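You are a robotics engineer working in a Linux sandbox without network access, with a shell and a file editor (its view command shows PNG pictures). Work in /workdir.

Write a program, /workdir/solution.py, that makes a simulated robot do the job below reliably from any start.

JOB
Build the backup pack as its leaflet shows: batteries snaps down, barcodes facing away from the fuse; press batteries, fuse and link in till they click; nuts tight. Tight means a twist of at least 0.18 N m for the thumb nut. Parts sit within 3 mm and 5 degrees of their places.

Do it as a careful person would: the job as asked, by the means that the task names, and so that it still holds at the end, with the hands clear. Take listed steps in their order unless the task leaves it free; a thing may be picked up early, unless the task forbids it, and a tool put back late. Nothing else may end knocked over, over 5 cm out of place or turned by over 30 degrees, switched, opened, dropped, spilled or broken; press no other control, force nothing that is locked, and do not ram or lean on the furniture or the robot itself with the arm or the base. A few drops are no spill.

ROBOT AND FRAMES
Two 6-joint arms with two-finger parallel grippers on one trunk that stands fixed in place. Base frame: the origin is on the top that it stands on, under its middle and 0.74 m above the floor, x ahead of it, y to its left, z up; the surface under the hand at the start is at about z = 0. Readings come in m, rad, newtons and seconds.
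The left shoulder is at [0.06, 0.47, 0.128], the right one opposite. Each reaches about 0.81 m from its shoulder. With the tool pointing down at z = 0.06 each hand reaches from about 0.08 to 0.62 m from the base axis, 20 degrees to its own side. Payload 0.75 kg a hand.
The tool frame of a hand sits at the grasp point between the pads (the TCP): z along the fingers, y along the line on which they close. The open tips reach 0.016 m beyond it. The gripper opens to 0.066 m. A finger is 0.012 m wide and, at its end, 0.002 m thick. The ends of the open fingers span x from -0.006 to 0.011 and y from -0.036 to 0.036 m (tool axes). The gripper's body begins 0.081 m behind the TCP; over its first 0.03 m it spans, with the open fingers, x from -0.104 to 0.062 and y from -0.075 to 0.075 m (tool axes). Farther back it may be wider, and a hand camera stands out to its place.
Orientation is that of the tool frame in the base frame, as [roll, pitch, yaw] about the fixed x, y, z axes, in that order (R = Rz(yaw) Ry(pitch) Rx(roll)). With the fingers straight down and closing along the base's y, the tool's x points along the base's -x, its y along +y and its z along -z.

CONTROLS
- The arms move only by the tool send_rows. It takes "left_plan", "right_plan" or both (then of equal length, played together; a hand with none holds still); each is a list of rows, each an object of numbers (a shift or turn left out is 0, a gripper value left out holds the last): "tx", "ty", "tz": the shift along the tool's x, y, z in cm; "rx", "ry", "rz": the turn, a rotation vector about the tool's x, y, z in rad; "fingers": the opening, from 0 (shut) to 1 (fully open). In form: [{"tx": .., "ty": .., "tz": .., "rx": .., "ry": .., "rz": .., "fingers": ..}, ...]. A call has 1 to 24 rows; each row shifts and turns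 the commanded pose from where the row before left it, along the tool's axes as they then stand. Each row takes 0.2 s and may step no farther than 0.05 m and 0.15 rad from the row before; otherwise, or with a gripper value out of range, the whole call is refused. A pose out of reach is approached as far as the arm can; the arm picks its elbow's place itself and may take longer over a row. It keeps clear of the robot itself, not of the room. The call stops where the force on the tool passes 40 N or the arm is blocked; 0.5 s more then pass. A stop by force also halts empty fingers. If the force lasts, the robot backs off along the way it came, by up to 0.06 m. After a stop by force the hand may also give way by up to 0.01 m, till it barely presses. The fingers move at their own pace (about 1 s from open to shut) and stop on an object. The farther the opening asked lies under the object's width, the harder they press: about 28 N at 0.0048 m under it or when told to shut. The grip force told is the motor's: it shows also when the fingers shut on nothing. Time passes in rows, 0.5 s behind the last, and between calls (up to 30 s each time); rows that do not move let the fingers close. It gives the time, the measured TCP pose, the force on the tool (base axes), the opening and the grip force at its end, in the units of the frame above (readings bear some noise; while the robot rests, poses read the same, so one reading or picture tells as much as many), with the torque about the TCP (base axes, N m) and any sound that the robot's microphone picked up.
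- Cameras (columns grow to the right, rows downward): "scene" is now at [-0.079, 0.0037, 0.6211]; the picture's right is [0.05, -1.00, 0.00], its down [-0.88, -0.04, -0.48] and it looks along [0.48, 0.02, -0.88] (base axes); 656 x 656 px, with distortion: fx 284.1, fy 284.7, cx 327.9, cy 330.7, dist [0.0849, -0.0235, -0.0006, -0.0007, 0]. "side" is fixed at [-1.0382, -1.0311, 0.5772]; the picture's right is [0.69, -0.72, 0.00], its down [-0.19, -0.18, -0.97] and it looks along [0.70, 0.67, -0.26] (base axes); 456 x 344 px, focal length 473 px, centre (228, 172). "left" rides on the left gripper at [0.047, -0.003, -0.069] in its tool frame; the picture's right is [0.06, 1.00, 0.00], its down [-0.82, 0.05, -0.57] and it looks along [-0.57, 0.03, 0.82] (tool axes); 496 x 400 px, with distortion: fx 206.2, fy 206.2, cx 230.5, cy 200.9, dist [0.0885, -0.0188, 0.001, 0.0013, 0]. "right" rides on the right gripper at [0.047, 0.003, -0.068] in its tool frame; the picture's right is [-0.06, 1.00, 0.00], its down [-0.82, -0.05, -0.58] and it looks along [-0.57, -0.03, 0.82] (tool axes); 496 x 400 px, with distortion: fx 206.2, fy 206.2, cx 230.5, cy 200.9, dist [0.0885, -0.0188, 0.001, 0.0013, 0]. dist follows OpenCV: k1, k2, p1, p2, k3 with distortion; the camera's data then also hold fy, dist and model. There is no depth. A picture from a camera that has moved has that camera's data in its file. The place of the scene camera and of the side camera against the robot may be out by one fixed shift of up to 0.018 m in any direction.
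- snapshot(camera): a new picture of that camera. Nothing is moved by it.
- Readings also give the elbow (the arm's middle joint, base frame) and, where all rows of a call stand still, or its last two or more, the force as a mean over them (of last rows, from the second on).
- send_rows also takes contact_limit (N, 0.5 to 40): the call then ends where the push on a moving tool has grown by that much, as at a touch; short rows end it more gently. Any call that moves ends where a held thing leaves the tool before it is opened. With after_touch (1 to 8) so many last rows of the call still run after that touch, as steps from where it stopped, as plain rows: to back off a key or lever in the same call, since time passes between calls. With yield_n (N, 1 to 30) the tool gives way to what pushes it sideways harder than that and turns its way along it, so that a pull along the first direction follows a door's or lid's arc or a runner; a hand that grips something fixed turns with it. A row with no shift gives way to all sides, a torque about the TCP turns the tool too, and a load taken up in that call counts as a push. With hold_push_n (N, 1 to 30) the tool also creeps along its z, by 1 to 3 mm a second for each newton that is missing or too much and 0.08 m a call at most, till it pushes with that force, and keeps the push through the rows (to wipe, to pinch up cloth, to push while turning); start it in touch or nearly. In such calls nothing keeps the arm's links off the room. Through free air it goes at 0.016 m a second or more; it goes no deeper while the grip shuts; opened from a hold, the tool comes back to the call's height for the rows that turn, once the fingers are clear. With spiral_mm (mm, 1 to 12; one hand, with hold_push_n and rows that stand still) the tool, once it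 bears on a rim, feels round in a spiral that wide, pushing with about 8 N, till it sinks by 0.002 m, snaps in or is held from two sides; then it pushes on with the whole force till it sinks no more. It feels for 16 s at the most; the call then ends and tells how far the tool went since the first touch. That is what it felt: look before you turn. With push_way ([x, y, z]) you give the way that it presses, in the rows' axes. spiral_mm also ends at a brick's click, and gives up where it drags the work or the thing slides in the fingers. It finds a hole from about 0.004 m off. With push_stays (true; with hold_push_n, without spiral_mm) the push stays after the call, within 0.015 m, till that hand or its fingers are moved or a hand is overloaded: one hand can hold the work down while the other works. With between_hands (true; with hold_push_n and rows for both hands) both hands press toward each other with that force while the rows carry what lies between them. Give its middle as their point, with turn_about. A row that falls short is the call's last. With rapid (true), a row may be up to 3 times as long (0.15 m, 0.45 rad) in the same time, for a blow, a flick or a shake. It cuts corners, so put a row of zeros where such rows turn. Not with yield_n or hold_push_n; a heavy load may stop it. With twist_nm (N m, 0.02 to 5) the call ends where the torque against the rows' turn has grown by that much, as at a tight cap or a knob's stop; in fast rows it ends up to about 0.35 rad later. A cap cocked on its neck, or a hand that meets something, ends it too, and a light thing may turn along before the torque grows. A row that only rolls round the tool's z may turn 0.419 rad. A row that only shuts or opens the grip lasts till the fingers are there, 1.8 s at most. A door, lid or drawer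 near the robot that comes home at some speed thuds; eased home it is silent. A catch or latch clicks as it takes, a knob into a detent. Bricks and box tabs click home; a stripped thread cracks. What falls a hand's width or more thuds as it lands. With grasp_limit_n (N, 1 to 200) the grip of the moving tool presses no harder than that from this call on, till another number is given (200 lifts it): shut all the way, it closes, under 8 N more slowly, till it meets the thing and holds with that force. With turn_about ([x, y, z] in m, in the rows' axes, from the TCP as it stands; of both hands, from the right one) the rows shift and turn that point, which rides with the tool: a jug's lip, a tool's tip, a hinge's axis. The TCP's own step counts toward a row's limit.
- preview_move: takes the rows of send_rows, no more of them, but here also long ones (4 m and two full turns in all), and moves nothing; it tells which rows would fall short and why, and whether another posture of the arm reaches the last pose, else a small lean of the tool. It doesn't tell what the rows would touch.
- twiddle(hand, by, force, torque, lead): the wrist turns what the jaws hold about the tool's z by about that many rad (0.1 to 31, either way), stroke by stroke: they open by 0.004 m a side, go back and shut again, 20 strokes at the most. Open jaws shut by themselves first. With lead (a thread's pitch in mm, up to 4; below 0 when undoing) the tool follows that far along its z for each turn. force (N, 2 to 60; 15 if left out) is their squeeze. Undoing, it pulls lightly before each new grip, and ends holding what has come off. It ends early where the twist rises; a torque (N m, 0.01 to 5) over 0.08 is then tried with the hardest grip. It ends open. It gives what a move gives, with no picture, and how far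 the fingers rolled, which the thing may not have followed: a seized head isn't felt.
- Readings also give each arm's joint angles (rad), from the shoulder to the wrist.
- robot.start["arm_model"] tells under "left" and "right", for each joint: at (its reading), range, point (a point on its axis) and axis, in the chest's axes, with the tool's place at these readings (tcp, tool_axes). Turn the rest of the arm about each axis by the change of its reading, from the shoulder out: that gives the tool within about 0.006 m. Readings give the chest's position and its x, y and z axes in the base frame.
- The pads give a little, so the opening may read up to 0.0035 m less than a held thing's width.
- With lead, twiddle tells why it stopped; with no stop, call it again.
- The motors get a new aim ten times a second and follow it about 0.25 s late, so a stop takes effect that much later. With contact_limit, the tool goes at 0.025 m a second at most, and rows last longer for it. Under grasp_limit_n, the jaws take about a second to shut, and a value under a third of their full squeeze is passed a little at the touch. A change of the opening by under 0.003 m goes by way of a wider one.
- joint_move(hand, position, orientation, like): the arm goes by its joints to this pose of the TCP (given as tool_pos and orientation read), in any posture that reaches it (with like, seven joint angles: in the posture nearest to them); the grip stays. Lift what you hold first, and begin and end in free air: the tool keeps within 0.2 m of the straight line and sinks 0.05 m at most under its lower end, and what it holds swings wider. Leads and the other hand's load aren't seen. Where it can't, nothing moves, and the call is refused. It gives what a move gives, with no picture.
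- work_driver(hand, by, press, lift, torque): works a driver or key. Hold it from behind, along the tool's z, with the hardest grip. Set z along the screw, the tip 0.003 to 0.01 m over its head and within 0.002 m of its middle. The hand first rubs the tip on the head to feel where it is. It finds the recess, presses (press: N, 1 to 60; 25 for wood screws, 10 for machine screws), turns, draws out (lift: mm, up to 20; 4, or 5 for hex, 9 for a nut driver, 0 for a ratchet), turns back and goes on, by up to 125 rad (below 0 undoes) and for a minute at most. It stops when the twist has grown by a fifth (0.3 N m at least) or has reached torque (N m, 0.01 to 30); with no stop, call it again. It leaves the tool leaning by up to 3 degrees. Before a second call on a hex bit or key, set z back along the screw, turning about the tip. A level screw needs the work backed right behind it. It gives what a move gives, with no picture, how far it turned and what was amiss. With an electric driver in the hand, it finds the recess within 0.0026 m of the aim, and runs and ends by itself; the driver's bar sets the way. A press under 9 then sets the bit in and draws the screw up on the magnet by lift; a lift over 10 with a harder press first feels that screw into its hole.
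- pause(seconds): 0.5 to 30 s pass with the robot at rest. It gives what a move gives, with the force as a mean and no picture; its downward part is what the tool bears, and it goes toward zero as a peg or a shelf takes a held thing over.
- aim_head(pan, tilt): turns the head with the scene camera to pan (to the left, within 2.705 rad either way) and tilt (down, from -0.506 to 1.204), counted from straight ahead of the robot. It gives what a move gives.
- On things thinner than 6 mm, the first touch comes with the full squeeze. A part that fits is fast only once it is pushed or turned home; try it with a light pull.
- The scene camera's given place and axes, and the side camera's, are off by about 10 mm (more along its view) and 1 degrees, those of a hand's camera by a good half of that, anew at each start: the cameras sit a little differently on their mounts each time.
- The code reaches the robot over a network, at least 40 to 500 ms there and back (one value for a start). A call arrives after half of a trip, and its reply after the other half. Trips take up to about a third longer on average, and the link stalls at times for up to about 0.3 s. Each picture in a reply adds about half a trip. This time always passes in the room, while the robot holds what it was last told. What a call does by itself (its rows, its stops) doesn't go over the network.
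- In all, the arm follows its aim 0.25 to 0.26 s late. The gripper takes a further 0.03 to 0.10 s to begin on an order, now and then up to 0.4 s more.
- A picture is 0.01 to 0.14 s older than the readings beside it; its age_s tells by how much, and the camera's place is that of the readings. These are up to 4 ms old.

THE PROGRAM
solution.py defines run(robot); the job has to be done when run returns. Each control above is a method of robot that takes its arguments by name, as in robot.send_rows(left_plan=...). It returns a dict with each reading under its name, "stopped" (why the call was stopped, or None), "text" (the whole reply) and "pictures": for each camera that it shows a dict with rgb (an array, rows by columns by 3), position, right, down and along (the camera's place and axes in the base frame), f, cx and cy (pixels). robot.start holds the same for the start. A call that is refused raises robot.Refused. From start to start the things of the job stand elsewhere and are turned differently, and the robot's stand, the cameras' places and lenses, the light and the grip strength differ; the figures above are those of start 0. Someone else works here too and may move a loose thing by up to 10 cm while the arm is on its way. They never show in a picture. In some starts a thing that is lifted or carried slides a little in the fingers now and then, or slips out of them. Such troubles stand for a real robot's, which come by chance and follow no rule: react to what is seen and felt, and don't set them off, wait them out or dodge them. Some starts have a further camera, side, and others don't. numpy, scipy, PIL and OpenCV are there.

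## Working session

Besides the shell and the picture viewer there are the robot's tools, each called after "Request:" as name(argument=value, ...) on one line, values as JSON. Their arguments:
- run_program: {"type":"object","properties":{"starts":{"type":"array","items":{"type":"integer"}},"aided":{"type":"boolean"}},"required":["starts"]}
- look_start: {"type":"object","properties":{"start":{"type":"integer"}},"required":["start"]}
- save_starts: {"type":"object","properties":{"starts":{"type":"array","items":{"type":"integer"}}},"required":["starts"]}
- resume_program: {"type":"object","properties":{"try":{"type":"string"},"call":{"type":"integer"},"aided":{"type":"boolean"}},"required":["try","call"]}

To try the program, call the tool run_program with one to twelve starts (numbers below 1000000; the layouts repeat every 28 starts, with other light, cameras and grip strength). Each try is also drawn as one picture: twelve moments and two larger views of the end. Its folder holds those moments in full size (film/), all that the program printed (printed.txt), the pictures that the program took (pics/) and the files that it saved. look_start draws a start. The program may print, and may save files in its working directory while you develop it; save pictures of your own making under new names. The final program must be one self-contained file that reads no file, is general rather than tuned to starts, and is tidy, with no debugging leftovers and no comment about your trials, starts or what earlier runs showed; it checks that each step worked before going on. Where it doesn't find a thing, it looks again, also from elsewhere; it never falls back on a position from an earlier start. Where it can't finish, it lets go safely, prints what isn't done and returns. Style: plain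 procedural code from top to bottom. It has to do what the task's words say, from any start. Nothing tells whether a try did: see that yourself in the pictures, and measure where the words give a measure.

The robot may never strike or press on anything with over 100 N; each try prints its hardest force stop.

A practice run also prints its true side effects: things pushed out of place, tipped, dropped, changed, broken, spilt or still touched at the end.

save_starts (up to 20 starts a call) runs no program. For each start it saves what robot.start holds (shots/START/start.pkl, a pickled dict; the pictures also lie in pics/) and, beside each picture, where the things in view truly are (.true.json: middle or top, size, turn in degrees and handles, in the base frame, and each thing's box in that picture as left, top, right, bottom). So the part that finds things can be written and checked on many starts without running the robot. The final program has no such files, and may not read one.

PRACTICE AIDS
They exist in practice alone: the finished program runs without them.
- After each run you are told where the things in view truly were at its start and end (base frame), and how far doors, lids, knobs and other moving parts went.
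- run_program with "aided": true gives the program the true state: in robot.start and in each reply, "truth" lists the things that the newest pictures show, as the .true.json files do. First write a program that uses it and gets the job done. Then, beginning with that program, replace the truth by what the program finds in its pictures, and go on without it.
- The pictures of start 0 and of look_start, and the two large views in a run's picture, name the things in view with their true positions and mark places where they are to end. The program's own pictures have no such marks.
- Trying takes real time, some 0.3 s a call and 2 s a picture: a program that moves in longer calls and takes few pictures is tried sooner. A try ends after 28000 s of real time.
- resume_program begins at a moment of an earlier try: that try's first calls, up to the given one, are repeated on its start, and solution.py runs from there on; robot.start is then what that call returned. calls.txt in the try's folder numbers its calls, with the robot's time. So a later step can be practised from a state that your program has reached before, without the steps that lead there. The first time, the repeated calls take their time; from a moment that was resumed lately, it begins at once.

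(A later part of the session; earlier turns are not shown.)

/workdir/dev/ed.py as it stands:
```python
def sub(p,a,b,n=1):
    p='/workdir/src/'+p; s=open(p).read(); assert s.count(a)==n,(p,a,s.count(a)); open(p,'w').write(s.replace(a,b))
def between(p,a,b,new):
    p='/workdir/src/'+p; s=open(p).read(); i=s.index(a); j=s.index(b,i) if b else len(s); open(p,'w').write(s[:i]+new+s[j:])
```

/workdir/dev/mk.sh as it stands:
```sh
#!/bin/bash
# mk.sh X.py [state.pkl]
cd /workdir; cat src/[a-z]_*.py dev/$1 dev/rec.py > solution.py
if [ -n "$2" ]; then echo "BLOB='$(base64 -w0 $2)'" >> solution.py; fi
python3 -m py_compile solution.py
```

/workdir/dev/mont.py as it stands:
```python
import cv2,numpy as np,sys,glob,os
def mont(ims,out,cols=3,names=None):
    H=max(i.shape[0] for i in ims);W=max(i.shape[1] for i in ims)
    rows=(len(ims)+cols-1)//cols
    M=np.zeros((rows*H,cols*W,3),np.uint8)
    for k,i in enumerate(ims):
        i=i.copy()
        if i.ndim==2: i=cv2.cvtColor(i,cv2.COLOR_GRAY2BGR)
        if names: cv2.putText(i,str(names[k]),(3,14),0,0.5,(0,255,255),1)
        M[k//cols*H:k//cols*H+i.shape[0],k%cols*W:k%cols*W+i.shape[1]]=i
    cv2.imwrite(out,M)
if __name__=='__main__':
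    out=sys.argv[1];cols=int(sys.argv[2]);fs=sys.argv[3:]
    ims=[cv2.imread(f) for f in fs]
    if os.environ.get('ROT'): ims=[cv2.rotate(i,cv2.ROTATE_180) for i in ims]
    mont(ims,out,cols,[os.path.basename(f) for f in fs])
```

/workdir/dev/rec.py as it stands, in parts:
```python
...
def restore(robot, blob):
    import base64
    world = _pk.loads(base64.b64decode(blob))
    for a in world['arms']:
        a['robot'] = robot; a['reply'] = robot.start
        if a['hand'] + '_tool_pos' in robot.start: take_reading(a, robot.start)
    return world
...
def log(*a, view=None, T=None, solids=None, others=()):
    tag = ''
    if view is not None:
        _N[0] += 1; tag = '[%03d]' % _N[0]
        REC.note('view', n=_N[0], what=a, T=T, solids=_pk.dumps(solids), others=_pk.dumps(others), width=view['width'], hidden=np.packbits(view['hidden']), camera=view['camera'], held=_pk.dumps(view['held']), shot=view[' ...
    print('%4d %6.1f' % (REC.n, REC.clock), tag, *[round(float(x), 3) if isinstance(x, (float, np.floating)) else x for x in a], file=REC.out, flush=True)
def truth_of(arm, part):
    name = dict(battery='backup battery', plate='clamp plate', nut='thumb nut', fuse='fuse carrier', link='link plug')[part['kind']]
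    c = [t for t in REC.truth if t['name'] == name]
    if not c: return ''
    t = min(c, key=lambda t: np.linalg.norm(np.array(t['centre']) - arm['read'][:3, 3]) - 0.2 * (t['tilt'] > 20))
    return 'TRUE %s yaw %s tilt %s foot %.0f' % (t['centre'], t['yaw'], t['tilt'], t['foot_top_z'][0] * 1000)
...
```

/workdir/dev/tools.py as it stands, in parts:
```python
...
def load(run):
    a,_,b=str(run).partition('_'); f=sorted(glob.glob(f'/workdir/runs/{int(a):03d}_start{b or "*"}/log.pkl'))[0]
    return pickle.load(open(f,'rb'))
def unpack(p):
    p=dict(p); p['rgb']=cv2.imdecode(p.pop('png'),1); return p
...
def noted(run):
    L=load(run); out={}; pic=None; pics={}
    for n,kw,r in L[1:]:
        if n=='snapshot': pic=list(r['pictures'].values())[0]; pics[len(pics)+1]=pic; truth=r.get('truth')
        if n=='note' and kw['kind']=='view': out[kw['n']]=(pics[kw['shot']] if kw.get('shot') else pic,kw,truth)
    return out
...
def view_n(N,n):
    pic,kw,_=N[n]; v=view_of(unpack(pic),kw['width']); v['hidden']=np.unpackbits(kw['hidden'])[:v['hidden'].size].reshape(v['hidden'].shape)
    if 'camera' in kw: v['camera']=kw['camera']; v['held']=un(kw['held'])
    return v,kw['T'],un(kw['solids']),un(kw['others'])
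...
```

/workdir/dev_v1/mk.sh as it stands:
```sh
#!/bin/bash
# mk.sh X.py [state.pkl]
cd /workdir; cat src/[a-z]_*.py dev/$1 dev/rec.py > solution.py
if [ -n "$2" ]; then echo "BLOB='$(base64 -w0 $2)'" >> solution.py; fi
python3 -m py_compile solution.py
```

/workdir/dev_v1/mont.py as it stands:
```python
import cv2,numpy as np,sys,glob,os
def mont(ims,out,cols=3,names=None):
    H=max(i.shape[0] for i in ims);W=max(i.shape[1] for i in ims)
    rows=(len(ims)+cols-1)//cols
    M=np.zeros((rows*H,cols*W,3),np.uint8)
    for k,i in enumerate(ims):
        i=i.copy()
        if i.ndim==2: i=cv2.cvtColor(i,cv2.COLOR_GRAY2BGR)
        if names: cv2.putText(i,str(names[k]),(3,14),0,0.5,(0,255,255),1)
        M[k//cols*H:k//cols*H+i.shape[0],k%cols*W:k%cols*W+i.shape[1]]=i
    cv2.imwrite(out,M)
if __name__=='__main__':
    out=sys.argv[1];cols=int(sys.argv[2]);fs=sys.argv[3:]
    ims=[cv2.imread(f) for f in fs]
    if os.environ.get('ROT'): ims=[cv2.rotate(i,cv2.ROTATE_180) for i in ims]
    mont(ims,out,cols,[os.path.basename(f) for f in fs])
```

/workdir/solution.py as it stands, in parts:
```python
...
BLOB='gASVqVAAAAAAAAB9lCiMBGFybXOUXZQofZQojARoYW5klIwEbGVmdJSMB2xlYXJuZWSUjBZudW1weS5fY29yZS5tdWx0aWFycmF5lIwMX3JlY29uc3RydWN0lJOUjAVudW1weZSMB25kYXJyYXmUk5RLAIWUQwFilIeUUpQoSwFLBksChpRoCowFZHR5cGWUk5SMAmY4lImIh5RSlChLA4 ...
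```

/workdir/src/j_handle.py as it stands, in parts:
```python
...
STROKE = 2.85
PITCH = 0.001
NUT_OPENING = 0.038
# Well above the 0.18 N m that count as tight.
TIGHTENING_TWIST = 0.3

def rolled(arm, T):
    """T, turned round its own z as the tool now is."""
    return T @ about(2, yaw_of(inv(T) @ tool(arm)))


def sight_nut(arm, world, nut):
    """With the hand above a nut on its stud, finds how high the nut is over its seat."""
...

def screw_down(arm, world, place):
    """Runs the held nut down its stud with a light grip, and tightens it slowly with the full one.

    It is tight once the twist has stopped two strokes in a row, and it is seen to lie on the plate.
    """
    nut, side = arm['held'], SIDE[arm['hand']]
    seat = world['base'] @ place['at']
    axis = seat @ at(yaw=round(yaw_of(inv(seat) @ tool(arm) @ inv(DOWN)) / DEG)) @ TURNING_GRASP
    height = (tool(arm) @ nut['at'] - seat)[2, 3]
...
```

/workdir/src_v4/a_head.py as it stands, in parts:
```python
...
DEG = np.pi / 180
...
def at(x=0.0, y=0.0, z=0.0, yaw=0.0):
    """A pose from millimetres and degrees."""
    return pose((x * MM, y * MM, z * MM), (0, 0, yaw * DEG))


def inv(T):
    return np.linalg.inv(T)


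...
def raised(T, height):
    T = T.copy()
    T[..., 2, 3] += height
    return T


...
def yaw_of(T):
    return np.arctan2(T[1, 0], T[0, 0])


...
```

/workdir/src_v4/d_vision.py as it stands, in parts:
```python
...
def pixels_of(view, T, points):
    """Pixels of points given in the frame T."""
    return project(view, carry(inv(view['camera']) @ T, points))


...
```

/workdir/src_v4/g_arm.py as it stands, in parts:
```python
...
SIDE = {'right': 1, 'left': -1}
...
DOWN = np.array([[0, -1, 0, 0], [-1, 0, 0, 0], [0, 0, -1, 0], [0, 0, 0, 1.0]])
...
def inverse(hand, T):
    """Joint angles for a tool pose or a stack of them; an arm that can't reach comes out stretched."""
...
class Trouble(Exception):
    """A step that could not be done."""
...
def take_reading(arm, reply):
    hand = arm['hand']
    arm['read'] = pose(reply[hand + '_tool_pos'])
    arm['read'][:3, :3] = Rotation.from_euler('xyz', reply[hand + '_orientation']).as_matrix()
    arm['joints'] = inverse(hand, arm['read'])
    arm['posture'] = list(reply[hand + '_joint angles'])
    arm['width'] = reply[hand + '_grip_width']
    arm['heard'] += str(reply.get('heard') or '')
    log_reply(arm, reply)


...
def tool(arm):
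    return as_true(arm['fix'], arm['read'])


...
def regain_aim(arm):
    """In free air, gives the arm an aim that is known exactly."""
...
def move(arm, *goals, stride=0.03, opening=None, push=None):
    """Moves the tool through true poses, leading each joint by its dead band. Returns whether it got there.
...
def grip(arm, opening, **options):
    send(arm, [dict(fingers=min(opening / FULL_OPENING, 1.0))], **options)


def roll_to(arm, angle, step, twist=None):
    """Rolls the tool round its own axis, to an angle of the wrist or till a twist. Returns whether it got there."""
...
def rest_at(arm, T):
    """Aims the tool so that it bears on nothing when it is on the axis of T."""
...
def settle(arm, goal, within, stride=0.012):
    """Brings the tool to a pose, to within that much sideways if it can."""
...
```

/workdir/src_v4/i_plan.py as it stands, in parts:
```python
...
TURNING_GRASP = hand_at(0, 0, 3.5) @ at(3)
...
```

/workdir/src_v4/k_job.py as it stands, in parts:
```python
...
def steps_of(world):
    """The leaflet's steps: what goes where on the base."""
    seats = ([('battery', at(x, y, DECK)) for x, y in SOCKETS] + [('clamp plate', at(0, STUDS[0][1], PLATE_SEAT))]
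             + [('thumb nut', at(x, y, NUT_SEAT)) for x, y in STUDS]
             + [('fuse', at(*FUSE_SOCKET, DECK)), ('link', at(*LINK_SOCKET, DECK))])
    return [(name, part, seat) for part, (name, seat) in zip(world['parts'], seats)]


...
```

```bash
cd /workdir; cat > dev/gf.py <<'EOF'
import pickle,glob,numpy as np
for r in sorted(glob.glob('/workdir/runs/03[0-5]*')):
    try: L=pickle.load(open(r+'/log.pkl','rb'))
    except Exception as e: continue
    f={h:[x[2][h+'_grasp_force'] for x in L if h+'_grasp_force' in x[2] and x[2][h+'_grasp_force']>15] for h in('left','right')}
    print(r[-12:],*['%.0f'%np.median(v) if v else '-' for v in f.values()],end=' | ')
EOF
python3 dev/gf.py; grep -n TURNING_GRASP src/*.py
```

```text
/030_start12 28 28 | /030_start19 33 33 | s/030_start5 33 33 | s/030_start7 25 25 | s/031_start3 33 33 | s/031_start6 33 33 | s/031_start8 27 27 | s/031_start9 33 33 | /032_start11 - - | s/032_start2 - - | /032_start20 - - | /032_start26 - - | /033_start20 30 30 | /034_start10 33 33 | /034_start14 33 33 | /034_start17 33 33 | /034_start22 33 33 | s/034_start3 33 33 | s/034_start9 33 33 | 035_start100 27 27 | 035_start101 22 22 | 035_start102 33 33 | 035_start103 33 33 | 035_start104 29 29 | 035_start105 28 28 | 035_start106 30 30 | 035_start107 33 33 | src/i_plan.py:21:TURNING_GRASP = hand_at(0, 0, 3.5) @ at(3)
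src/i_plan.py:34:            grasps.append((at(yaw=yaw) @ TURNING_GRASP, 27, 37, 0, True))
src/j_handle.py:292:    axis = seat @ at(yaw=round(yaw_of(inv(seat) @ tool(arm) @ inv(DOWN)) / DEG)) @ TURNING_GRASP
```

```bash
cd /workdir/dev; python3 - <<'EOF'
from ed import *
between('j_handle.py','# Well above the 0.18','def rolled','''# The wrist's torque that shows a nut to be tight (0.18 N m, with the wrist's friction and a margin), and the one aimed at.
TIGHT = 0.29
AMPLY_TIGHT = 0.4


''')
between('j_handle.py','def screw_down',None,'''def tighten(arm):
    """Turns the gripped nut on in small steps, never back. Returns whether it has twice borne the twist that it must."""
    twists = [0, 0]
    while len(twists) < 11 and sorted(twists)[-2] < AMPLY_TIGHT:
        roll_to(arm, SIDE[arm['hand']] * inverse(arm['hand'], arm['aim'])[5] + 0.13, 0.07)
        twists.append(arm['twist'])
    log('tighten', np.array(twists[2:]))
    return sorted(twists)[-2] > TIGHT


def screw_down(arm, world, place):
    """Runs the held nut down its stud till it is snug on the plate, and tightens it."""
    nut, side = arm['held'], SIDE[arm['hand']]
    seat = world['base'] @ place['at']
    axis = seat @ at(yaw=round(yaw_of(inv(seat) @ tool(arm) @ inv(DOWN)) / DEG)) @ TURNING_GRASP
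    height = (tool(arm) @ nut['at'] - seat)[2, 3]
    arm['held'], snug = None, False
    rest_at(arm, tool(arm))
    for stroke in range(18):
        nut.update(on='base', at=raised(place['at'], height))
        nearly = snug or height < 0.0019
        grip(arm, 0, grasp_limit_n=200 if nearly else 10)
        gripped, begin = arm['width'] > 0.022, side * arm['joints'][5]
        tight = gripped and snug and tighten(arm)
        free = gripped and not snug and roll_to(arm, STROKE, *((0.1, 0.25) if nearly else (0.41, 0.12)))
        height = max(height - PITCH * (side * arm['joints'][5] - begin) / (2 * np.pi), 0)
        log('stroke', free, side * arm['joints'][5] - begin, height * 1000, (tool(arm) - axis)[:3, 3] * 1000, arm['width'] * 1000, arm['twist'])
        grip(arm, NUT_OPENING, grasp_limit_n=200)
        if not free or not arm['aim known'] or stroke == 1:
            move(arm, raised(rolled(arm, axis), height + 0.022), stride=0.01, push=0)
            regain_aim(arm)
            move(arm, raised(axis, height + 0.02), stride=0.01)
            nut['at'] = raised(place['at'], height)
            height = max(sight_nut(arm, world, nut), 0)
            if tight and height < 0.0028:
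                return
            snug = gripped and not free and not snug and height < 0.0028
            settle(arm, raised(axis, height + 0.013), 0.0015, stride=0.006)
        roll_to(arm, -0.5 if snug else -STROKE, 0.41)
        move(arm, raised(rolled(arm, axis), height - 0.001), stride=0.006, push=0)
        rest_at(arm, raised(axis, height - 0.001))
    raise Trouble('the nut is not tight')
''')
sub('g_arm.py',"""    arm['width'] = reply[hand + '_grip_width']
""","""    arm['width'] = reply[hand + '_grip_width']
    arm['twist'] = reply[hand + '_moment'][2]
""")
EOF
grep -n "STROKE\|TURNING" ../src/i_plan.py; sed -n 15,75p ../src/i_plan.py
```

```text
21:TURNING_GRASP = hand_at(0, 0, 3.5) @ at(3)
34:            grasps.append((at(yaw=yaw) @ TURNING_GRASP, 27, 37, 0, True))
             (2, 34, 2, [(0, 17)])],
    'link': [(0, 22, 0, [(0, 22), (0, 29)]), (2, 37, 2, [(0, 18.5)])],
}
# How far the fingertips go past the pads' height, how much wider than the part they open (mm), and a cost.
MANNERS = [(3, 10, 0), (3, 6, 1.5), (-1.5, 7, 2.5)]
# The grasp in which a nut turns on the tool's own axis.
TURNING_GRASP = hand_at(0, 0, 3.5) @ at(3)
# Flat spots on the stands where a part can be put down and grasped anew (mm).
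SPOTS = {'base': [(3, -44, DECK), (80, -40, DECK), (-82, -40, DECK)],
         'battery board': [(x, -52, BOARD_TOP) for x in (-60, 0, 60)],
         'parts board': [(0, 33, BOARD_TOP), (-77, 33, BOARD_TOP), (45, -32, BOARD_TOP)]}
COST_OF_A_CARRY = 5.0


def grasps_of(kind):
    """All grasps of a kind of part, each with the tool's pose in the part's frame."""
    grasps = []
    for yaw in range(0, 360, 45 if kind in ROUND else 180):
        if kind == 'nut':
            grasps.append((at(yaw=yaw) @ TURNING_GRASP, 27, 37, 0, True))
        for axis, width, cost, pads in GRIPS[kind]:
            closing = [np.eye(4), about(2, np.pi / 2), about(1, np.pi / 2)][axis]
            for (rank, (aside, up)), (depth, spare, extra) in product(enumerate(pads), MANNERS):
                grasps += [(at(aside, 0, up) @ closing @ hand_at(0, 0, 0, yaw, lean) @ at(z=depth), width,
                            min(width + spare, FULL_OPENING / MM), cost + 0.4 * rank + abs(aside) / 3 + extra, kind != 'nut')
                           for lean in np.arange(-180, 180, 7.5) if axis < 2 or yaw % 180 == 0]
    poses, widths, openings, costs, for_seat = (np.array(column) for column in zip(*grasps))
    free = clearance(hand_points(poses, openings * MM), PARTS[kind], 0.005).min(1) > 0.002
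    return dict(at=poses[free], width=widths[free] * MM, opening=openings[free] * MM, cost=costs[free],
                for_seat=for_seat[free])


GRASPS = {kind: grasps_of(kind) for kind in PARTS}


def backed(T, height):
    """Tool poses drawn up by a height, between the fingers' planes."""
    up = np.array([0, 0, 1]) - T[..., :3, 1] * T[..., 2:3, 1]
    T = T.copy()
    T[..., :3, 3] += up / up[..., 2:] * np.asarray(height)[..., None]
    return T


def aloft(T, height, load=1.0):
    """Tool poses drawn up till the hand, and a load whose lowest point is now at `load`, are above a height."""
    lowest = np.minimum(hand_points(T, FULL_OPENING)[..., 2].min(-1), load)
    return backed(T, np.maximum(height - lowest, 0))


def corners_of(kind, T):
    return np.concatenate([solid['points'] + sign * solid['edge'] * np.array([0, 0, 1])
                           for solid in placed(T, PARTS[kind][:2] + PARTS[kind][-1:]) for sign in (1, -1)])


def lean_of(T):
    return np.arccos(np.clip(-T[..., 2, 2], -1, 1))


def clear_height(world):
    """The height at which a hand passes over everything; it is greater while a part is lost."""
    tops = [corners_of(part['kind'], part['at'])[:, 2].max() if part['on'] else 0.113
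```

```bash
cd /workdir; sed -i 's/for N, a, b in ((200, 0.5, -0.4), .*/for N, a, b in ((200, 0.8, -0.8), (3, -1.2, 1.2), (14, -0.5, 0.5)):/' dev/tq.py; dev/mk.sh tq.py runs/035_start101/state_step7.pkl
```

```text
(no output)
```

Request:
resume_program(try="035_start101", call=240, aided=true)

```text
start 101: the program ran to its end; ended at 1072 s after 375 calls; force stops 0; side effects: none; picture: runs/037_start101/film.png
truly, at the start (base frame, m): backup pack base middle [0.175, 0.001, 0.043], turned -84.0 degrees; clamp plate middle [0.194, -0.235, 0.028], turned -86.0 degrees; backup battery middle [0.195, 0.346, 0.032], turned -94.0 degrees; backup battery middle [0.191, 0.287, 0.032], turned 86.0 degrees; backup battery middle [0.186, 0.227, 0.032], turned -94.0 degrees; backup battery middle [0.141, 0.35, 0.032], turned 86.0 degrees; backup battery middle [0.136, 0.291, 0.032], turned -94.0 degrees; backup battery middle [0.132, 0.231, 0.032], turned -94.0 degrees; thumb nut middle [0.132, -0.27, 0.016], turned 94.0 degrees; thumb nut middle [0.135, -0.317, 0.016], turned 94.0 degrees; fuse carrier middle [0.125, -0.17, 0.025], turned -86.0 degrees; link plug middle [0.128, -0.222, 0.027], turned 94.0 degrees; backup pack leaflet middle [0.389, 0.024, 0.133], turned -93.0 degrees; vacuum head leaflet middle [0.621, 0.02, 0.133], turned -90.0 degrees; battery board middle [0.156, 0.289, 0.011], turned -94.0 degrees; clamp board middle [0.161, -0.238, 0.009], turned -86.0 degrees
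truly, at the end (base frame, m): backup pack base middle [0.176, 0.001, 0.043], turned -84.0 degrees; clamp plate middle [0.195, 0.002, 0.081], turned -84.0 degrees; backup battery middle [0.212, 0.049, 0.045], turned -85.0 degrees; backup battery middle [0.216, 0.005, 0.045], turned -84.0 degrees; backup battery middle [0.221, -0.039, 0.045], turned -85.0 degrees; backup battery middle [0.17, 0.045, 0.045], turned -84.0 degrees; backup battery middle [0.175, 0.001, 0.045], turned -84.0 degrees; backup battery middle [0.179, -0.043, 0.045], turned -84.0 degrees; thumb nut middle [0.204, -0.078, 0.082], turned 2.0 degrees; thumb nut middle [0.187, 0.085, 0.082], turned -101.0 degrees; fuse carrier middle [0.125, -0.17, 0.025], turned -86.0 degrees; link plug middle [0.128, -0.222, 0.027], turned 94.0 degrees; clamp board middle [0.161, -0.238, 0.009], turned -86.0 degrees; backup pack leaflet middle [0.389, 0.024, 0.133], turned -93.0 degrees; battery board middle [0.156, 0.29, 0.011], turned -94.0 degrees; teal t-shirt middle [0.365, -0.481, 0.011], its own corners (two of the hem, then the upper outer ends) [[0.485, -0.457, 0.013], [0.483, -0.522, 0.009], [0.397, -0.551, 0.009], [0.398, -0.408, 0.011]], the middle of its top edge [0.49, -0.478, 0.008], 28% lying open
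the nut is not where it was
```

```bash
cd /workdir; grep -E "MEASURE|stroke False|tighten|nut at|TROUBLE|heard" runs/037_start101/log.txt | sed 's/np.float64//g' | cut -c1-200
```

```text
  41  513.3  nut at [81.97 20.01 80.82] TRUE [0.203, -0.078, 0.087] yaw -23.0 tilt 0 foot 80
  78  586.4  stroke False 3.319 0.773 [-0.66 -0.39 -0.99] 24.4 -0.04
  83  591.6  nut at [82.   19.99 75.93] TRUE [0.203, -0.079, 0.082] yaw 28.0 tilt 0 foot 75
  97  606.9  tighten [0.25 0.37 0.37 0.29 0.28 0.24 0.3  0.5  0.6 ]
  97  606.9  stroke False 1.142 0.744 [-6.82 -4.66 -0.3 ] 23.0 0.6
 102  611.7  nut at [82.   19.99 75.92] TRUE [0.204, -0.078, 0.082] yaw 15.0 tilt 0 foot 75
 106  615.2  nut at [82.   19.98 76.02] TRUE [0.204, -0.078, 0.082] yaw 15.0 tilt 0 foot 75
 123  637.1  nut at [81.99 19.99 76.08] TRUE [0.204, -0.078, 0.082] yaw 32.0 tilt 0 foot 75
 124  638.7  MEASURE right 200 22.5 [-0.39, -0.32, -0.19, -0.16, -0.38, -0.29] yaw from left tight 17.0
 140  661.0  nut at [81.98 20.04 76.08] TRUE [0.204, -0.078, 0.082] yaw 32.0 tilt 0 foot 75
 141  663.2  MEASURE right 3 2.7 [0.05, 0.04, 0.03, 0.06, 0.02, -0.02] yaw from left tight 17.0
 157  681.4  nut at [81.96 20.06 76.  ] TRUE [0.204, -0.078, 0.082] yaw 2.0 tilt 0 foot 75
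 158  683.2  MEASURE right 14 12.4 [0.2, 0.25, 0.24, 0.27, 0.11, 0.25] yaw from left tight -13.0
 165  714.9  TROUBLE the nut is not where it was
 240  868.9  nut at [-82.1   20.12  79.56] TRUE [0.187, 0.085, 0.087] yaw 105.0 tilt 0 foot 80
 283  959.8  stroke False 1.477 0 [-2.41 -0.39  0.16] 24.4 -0.09
 288  964.0  nut at [-82.07  20.15  75.09] TRUE [0.187, 0.085, 0.082] yaw -99.0 tilt 0 foot 75
 304  981.0  tighten [0.28 0.24 0.17 0.07 0.19 0.39 0.44 0.44]
 304  981.0  stroke False 1.02 0 [-0.02 -0.15  0.89] 25.3 0.44
 309  988.0  nut at [-82.04  20.12  75.12] TRUE [0.187, 0.085, 0.082] yaw -110.0 tilt 0 foot 75
 313  991.4  nut at [-82.07  20.22  75.07] TRUE [0.187, 0.085, 0.082] yaw -110.0 tilt 0 foot 75
 331 1013.0  nut at [-82.09  20.32  75.  ] TRUE [0.187, 0.085, 0.083] yaw -48.0 tilt 0 foot 75
 335 1018.0  MEASURE left 200 21.9 [-0.07, -0.34, -0.2, -0.07, -0.06, -0.03] yaw from left tight 62.0
 351 1042.4  nut at [-82.12  20.41  74.88] TRUE [0.187, 0.085, 0.082] yaw -88.0 tilt 0 foot 75
 355 1047.2  MEASURE left 3 2.5 [0.08, -0.05, -0.06, 0.06, 0.02, 0.04] yaw from left tight 22.0
 371 1067.1  nut at [-82.14  20.49  74.75] TRUE [0.187, 0.085, 0.082] yaw -101.0 tilt 0 foot 75
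 374 1070.7  MEASURE left 14 14.7 [0.1, 0.03, 0.14, 0.24, 0.21, 0.27] yaw from left tight 9.0
```

```bash
cd /workdir; grep -E "part nut|nut at" runs/037_start101/log.txt | cut -c1-120 | head -16; sed -n 1,40p dev/tools.py | cut -c1-220
```

```text
   2  459.1 [002] part nut 0.876 40 0.917 [ 0.03  0.    0.   -0.   -0.03 -0.03]
   4  461.4 [004] part nut 0.744 55 0.925 [ 0.01 -0.04  0.02  0.02 -0.01 -0.08]
  41  513.3 [016] part nut 0.854 64 0.932 [-0.    0.04  0.09 -0.01 -0.06  0.01]
  41  513.3  nut at [81.97 20.01 80.82] TRUE [0.203, -0.078, 0.087] yaw -23.0 tilt 0 foot 80
  83  591.6 [018] part nut 0.866 67 0.951 [-0.02  0.01  0.15 -0.03 -0.04  0.01]
  83  591.6  nut at [82.   19.99 75.93] TRUE [0.203, -0.079, 0.082] yaw 28.0 tilt 0 foot 75
 102  611.7 [020] part nut 0.858 65 0.949 [-0.02  0.    0.17 -0.04 -0.06 -0.01]
 102  611.7  nut at [82.   19.99 75.92] TRUE [0.204, -0.078, 0.082] yaw 15.0 tilt 0 foot 75
 106  615.2 [022] part nut 0.858 65 0.951 [-0.02 -0.    0.1  -0.02 -0.05 -0.01]
 106  615.2  nut at [82.   19.98 76.02] TRUE [0.204, -0.078, 0.082] yaw 15.0 tilt 0 foot 75
 123  637.1 [024] part nut 0.865 67 0.952 [ 0.01  0.02  0.06 -0.02 -0.02 -0.01]
 123  637.1  nut at [81.99 19.99 76.08] TRUE [0.204, -0.078, 0.082] yaw 32.0 tilt 0 foot 75
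 140  661.0 [026] part nut 0.854 66 0.953 [ 0.04  0.02  0.   -0.01 -0.04 -0.02]
 140  661.0  nut at [81.98 20.04 76.08] TRUE [0.204, -0.078, 0.082] yaw 32.0 tilt 0 foot 75
 157  681.4 [028] part nut 0.853 66 0.954 [ 0.02  0.03 -0.08  0.   -0.04 -0.01]
 157  681.4  nut at [81.96 20.06 76.  ] TRUE [0.204, -0.078, 0.082] yaw 2.0 tilt 0 foot 75
import pickle,numpy as np,cv2,glob,sys,json,time,os
sys.path.insert(0,'/workdir/dev')
from mont import mont
np.set_printoptions(precision=2,suppress=True,linewidth=200)
def load(run):
    a,_,b=str(run).partition('_'); f=sorted(glob.glob(f'/workdir/runs/{int(a):03d}_start{b or "*"}/log.pkl'))[0]
    return pickle.load(open(f,'rb'))
def unpack(p):
    p=dict(p); p['rgb']=cv2.imdecode(p.pop('png'),1); return p
def src(names='abcdefghijklmn'):
    return '\n'.join(open(f).read() for n in names for f in sorted(glob.glob(f'/workdir/src/{n}_*.py')))
exec(compile(src(),'/workdir/tmp/all.py','exec')); open('/workdir/tmp/all.py','w').write(src())
VERBOSE=[False]
def log(*a,**k):
    if VERBOSE[0]: print(*[round(float(x),3) if isinstance(x,(float,np.floating)) else x for x in a])
def log_reply(*a): pass
def checkpoint(*a): pass
def draw(view,items,s=2,gam=0.7,rot=None,crop=None):
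    """items: (T, solids, others, colour)"""
    i=np.clip(view['rgb'][:,:,::-1]*0.5,0,1)**gam*255
    i=cv2.resize(i.astype(np.uint8),None,fx=s,fy=s,interpolation=cv2.INTER_CUBIC)
    for T,so,ot,c in items:
        m=outline(view,T,so,ot)
        if len(m['points'])==0: continue
        for u,v in (pixels_of(view,T,m['points'])+0.5)*s-0.5: cv2.circle(i,(int(round(u*8)),int(round(v*8))),6,c,-1,cv2.LINE_AA,3)
    if crop is not None: i=i[int(crop[1]*s):int(crop[3]*s),int(crop[0]*s):int(crop[2]*s)]
    return cv2.rotate(i,cv2.ROTATE_180) if (view['width'] is not None if rot is None else rot) else i
def noted(run):
    L=load(run); out={}; pic=None; pics={}
    for n,kw,r in L[1:]:
        if n=='snapshot': pic=list(r['pictures'].values())[0]; pics[len(pics)+1]=pic; truth=r.get('truth')
        if n=='note' and kw['kind']=='view': out[kw['n']]=(pics[kw['shot']] if kw.get('shot') else pic,kw,truth)
    return out
def un(x): return pickle.loads(x) if isinstance(x,bytes) else x
def view_n(N,n):
    pic,kw,_=N[n]; v=view_of(unpack(pic),kw['width']); v['hidden']=np.unpackbits(kw['hidden'])[:v['hidden'].size].reshape(v['hidden'].shape)
    if 'camera' in kw: v['camera']=kw['camera']; v['held']=un(kw['held'])
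    return v,kw['T'],un(kw['solids']),un(kw['others'])
def fresh_world():
    return dict(parts=[dict(kind=kind, on=stand, at=T) for stand in STOCK for kind, T in STOCK[stand]])
```

```bash
cd /workdir/dev; cat > nz.py <<'EOF'
from tools import *
N=noted(sys.argv[1]); ims=[]
for n in sys.argv[2:]:
    v,T,so,ot=view_n(N,int(n))
    g=np.linspace(-0.017,0.017,300); X,Y=np.meshgrid(g,-g)
    P=np.c_[X.ravel(),Y.ravel(),np.full(X.size,0.00505)]
    px=pixels_of(v,T,P).reshape(300,300,2).astype(np.float32)
    im=cv2.remap(unpack(N[int(n)][0])['rgb'][:,:,::-1].copy(),px[...,0],px[...,1],cv2.INTER_CUBIC)
    ims.append(np.clip((im.astype(float)-im.mean())*1.6+128,0,255).astype(np.uint8))
    print(n,[ (t['yaw'],t['size'] if 'size' in t else None) for t in N[int(n)][2] if t['name']=='thumb nut'])
print([t for t in N[int(n)][2] if t['name']=='thumb nut'][0])
mont(ims,'/workdir/tmp/m.png',5,sys.argv[2:])
EOF
python3 nz.py 37_101 18 20 24 26 28
```

```text
18 [(28.0, [0.027, 0.027, 0.015]), (94.0, [0.027, 0.027, 0.015])]
20 [(15.0, [0.027, 0.027, 0.015]), (94.0, [0.027, 0.027, 0.015])]
24 [(32.0, [0.027, 0.027, 0.015]), (94.0, [0.027, 0.027, 0.015])]
26 [(32.0, [0.027, 0.027, 0.015]), (94.0, [0.027, 0.027, 0.015])]
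28 [(2.0, [0.027, 0.027, 0.015]), (94.0, [0.027, 0.027, 0.015])]
{'name': 'thumb nut', 'centre': [0.204, -0.078, 0.082], 'size': [0.027, 0.027, 0.015], 'yaw': 2.0, 'tilt': 0, 'foot_top_z': [0.075, 0.09]}
```

View /workdir/tmp/m.png

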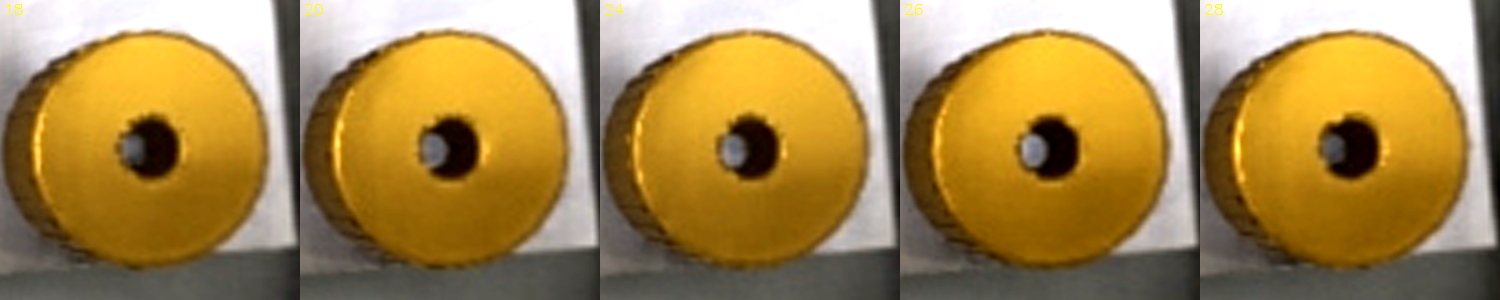

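```bash
cd /workdir; cat > dev/tq2.py <<'EOF'

# ---- experiment: torque against the nut's true angle, step by step ----
def run(robot):
    world = restore(robot, BLOB)
    arm = [a for a in world['arms'] if not a['parked']][0]; side = SIDE[arm['hand']]
    _, nut, place = steps_of(world)[_N_NUT]
    seat = world['base'] @ place
    axis = seat @ at(yaw=round(yaw_of(inv(seat) @ tool(arm) @ inv(DOWN)) / DEG)) @ TURNING_GRASP
    def yaw():
        arm['robot'].snapshot(camera=arm['hand']); t = truth_of(arm, nut)
        return t.split('yaw')[1].split()[0][:-2] if t else '?'
    def turn(N, a, b, step):
        move(arm, raised(rolled(arm, axis), 0.022), stride=0.01, push=0)
        regain_aim(arm)
        move(arm, raised(axis, 0.02), stride=0.01)
        sight_nut(arm, world, nut)
        settle(arm, raised(axis, 0.013), 0.0015, stride=0.006)
        roll_to(arm, a, 0.41)
        move(arm, raised(rolled(arm, axis), -0.001), stride=0.006, push=0)
        rest_at(arm, raised(axis, -0.001))
        out = ['before %s' % yaw()]
        grip(arm, 0, grasp_limit_n=N)
        out.append('gripped %s %.2f' % (yaw(), arm['twist']))
        for t in np.linspace(a, b, int(abs(b - a) / step) + 1)[1:]:
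            roll_to(arm, t, 0.07)
            d = (tool(arm) - axis)[:3, 3] * 1000
            out.append('%d:%s:%.2f(w%.1f %.0f,%.0f)' % ((side * arm['joints'][5] - a) / DEG, yaw(), arm['twist'], arm['width'] * 1000, d[0], d[1]))
        grip(arm, NUT_OPENING, grasp_limit_n=200)
        log('PROFILE', N, ' '.join(out), 'open', yaw())
    turn(200, -0.5, 0.8, 0.13)
    turn(200, 0.8, -1.2, 0.13)
    turn(14, -1.2, 1.4, 0.13)
    turn(200, -0.5, 0.8, 0.13)
_N_NUT = 7
EOF
dev/mk.sh tq2.py runs/035_start101/state_step8.pkl
```

```text
(no output)
```

Request:
resume_program(try="035_start101", call=324, aided=true)

```text
start 101: the program ran to its end; ended at 715 s after 163 calls; force stops 0; side effects: none; picture: runs/038_start101/film.png
truly, at the start (base frame, m): backup pack base middle [0.175, 0.001, 0.043], turned -84.0 degrees; clamp plate middle [0.194, -0.235, 0.028], turned -86.0 degrees; backup battery middle [0.195, 0.346, 0.032], turned -94.0 degrees; backup battery middle [0.191, 0.287, 0.032], turned 86.0 degrees; backup battery middle [0.186, 0.227, 0.032], turned -94.0 degrees; backup battery middle [0.141, 0.35, 0.032], turned 86.0 degrees; backup battery middle [0.136, 0.291, 0.032], turned -94.0 degrees; backup battery middle [0.132, 0.231, 0.032], turned -94.0 degrees; thumb nut middle [0.132, -0.27, 0.016], turned 94.0 degrees; thumb nut middle [0.135, -0.317, 0.016], turned 94.0 degrees; fuse carrier middle [0.125, -0.17, 0.025], turned -86.0 degrees; link plug middle [0.128, -0.222, 0.027], turned 94.0 degrees; backup pack leaflet middle [0.389, 0.024, 0.133], turned -93.0 degrees; vacuum head leaflet middle [0.621, 0.02, 0.133], turned -90.0 degrees; battery board middle [0.156, 0.289, 0.011], turned -94.0 degrees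; clamp board middle [0.161, -0.238, 0.009], turned -86.0 degrees
truly, at the end (base frame, m): backup pack base middle [0.176, 0.001, 0.043], turned -84.0 degrees; clamp plate middle [0.196, 0.004, 0.082], turned -84.0 degrees; backup battery middle [0.212, 0.05, 0.045], turned -85.0 degrees; backup battery middle [0.217, 0.006, 0.045], turned -84.0 degrees; backup battery middle [0.221, -0.038, 0.045], turned -84.0 degrees; backup battery middle [0.17, 0.045, 0.045], turned -84.0 degrees; backup battery middle [0.175, 0.001, 0.045], turned -84.0 degrees; backup battery middle [0.18, -0.042, 0.045], turned -84.0 degrees; thumb nut middle [0.204, -0.078, 0.082], turned -3.0 degrees; thumb nut middle [0.135, -0.317, 0.016], turned 94.0 degrees; fuse carrier middle [0.125, -0.17, 0.025], turned -86.0 degrees; link plug middle [0.128, -0.222, 0.027], turned 94.0 degrees; battery board middle [0.156, 0.29, 0.011], turned -94.0 degrees; clamp board middle [0.161, -0.238, 0.009], turned -86.0 degrees; backup pack leaflet middle [0.389, 0.024, 0.133], turned -93.0 degrees; yellow t-shirt middle [0.315, 0.519, 0.011], its own corners (two of the hem, then the upper outer ends) [[0.435, 0.543, 0.013], [0.433, 0.478, 0.009], [0.347, 0.449, 0.009], [0.348, 0.592, 0.011]], the middle of its top edge [0.44, 0.522, 0.008], 27% lying open
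```

```bash
cd /workdir; grep -E "PROFILE|nut at|TROUBLE|heard" runs/038_start101/log.txt | cut -c1-900
```

```text
   4  599.9  nut at [82.   20.04 76.07] TRUE [0.204, -0.078, 0.082] yaw 25.0 tilt 0 foot 75
  33  619.4  PROFILE 200 before 25 gripped 25 -0.01 6:25:0.14(w24.4 0,-1) 13:25:0.35(w24.5 0,-1) 21:24:0.30(w24.8 0,-2) 28:24:0.13(w24.8 -1,-3) 35:19:0.56(w25.0 -2,-4) 44:16:0.21(w24.2 -3,-4) 51:16:0.29(w23.4 -5,-5) 58:16:0.16(w23.1 -6,-5) 65:12:0.70(w23.0 -7,-5) 73:11:0.41(w23.0 -8,-4) open 11
  37  623.1  nut at [81.98 20.09 76.02] TRUE [0.204, -0.078, 0.082] yaw 11.0 tilt 0 foot 75
  76  648.0  PROFILE 200 before 11 gripped 11 0.07 -6:11:-0.20(w24.2 1,1) -14:11:-0.35(w24.7 1,1) -22:12:-0.35(w25.4 -1,-0) -29:12:-0.25(w25.4 -2,-2) -37:12:-0.19(w24.5 -2,-4) -44:12:-0.26(w23.6 -2,-5) -52:13:-0.34(w23.8 -1,-7) -59:17:-0.48(w23.2 -0,-7) -67:25:-0.32(w23.2 1,-7) -75:32:-0.22(w23.2 2,-8) -83:40:-0.09(w23.2 3,-7) -91:48:-0.02(w23.2 4,-7) -98:56:-0.10(w23.2 5,-6) -106:63:-0.07(w23.2 6,-6) -114:71:-0.04(w23.2 6,-5) open 72
  80  655.0  nut at [81.98 20.11 76.03] TRUE [0.204, -0.078, 0.083] yaw 72.0 tilt 0 foot 75
 127  688.8  PROFILE 14 before 72 gripped 72 0.00 7:66:0.09(w24.4 0,-1) 15:57:0.09(w24.4 0,-1) 22:50:0.08(w24.4 0,-1) 30:42:0.13(w24.4 0,-1) 38:36:0.12(w24.4 0,-1) 46:31:0.28(w24.6 0,-1) 54:30:0.16(w25.4 -0,-1) 61:24:0.22(w25.5 -0,-2) 69:18:0.23(w25.5 -0,-2) 77:14:0.12(w25.6 -1,-2) 85:11:0.22(w25.2 -2,-3) 93:8:0.15(w25.1 -3,-3) 101:7:0.09(w24.1 -5,-3) 109:5:0.17(w24.2 -6,-3) 116:4:0.26(w23.2 -8,-3) 124:-2:0.21(w23.2 -8,-3) 132:-3:-0.05(w21.8 -10,-2) 141:-3:0.02(w19.5 -12,-0) 148:-3:0.07(w18.3 -13,1) open -3
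 131  692.3  nut at [81.94 20.05 74.67] TRUE [0.204, -0.078, 0.082] yaw -3.0 tilt 0 foot 75
 163  714.6  PROFILE 200 before -3 gripped -3 0.04 6:-3:0.32(w25.7 0,-1) 14:-3:0.10(w25.5 -0,-2) 21:-3:0.20(w24.6 -1,-4) 29:-3:0.25(w23.8 -2,-5) 35:-3:0.35(w23.8 -3,-6) 43:-3:0.44(w22.8 -5,-7) 51:-3:0.14(w20.6 -7,-7) 59:-3:0.14(w19.2 -9,-8) 66:-3:0.32(w18.6 -10,-7) 73:-3:0.37(w18.1 -11,-6) open -3
```

```bash
cd /workdir; dev/mk.sh none.py; cat dev/none.py
```

```text
(no output)
```

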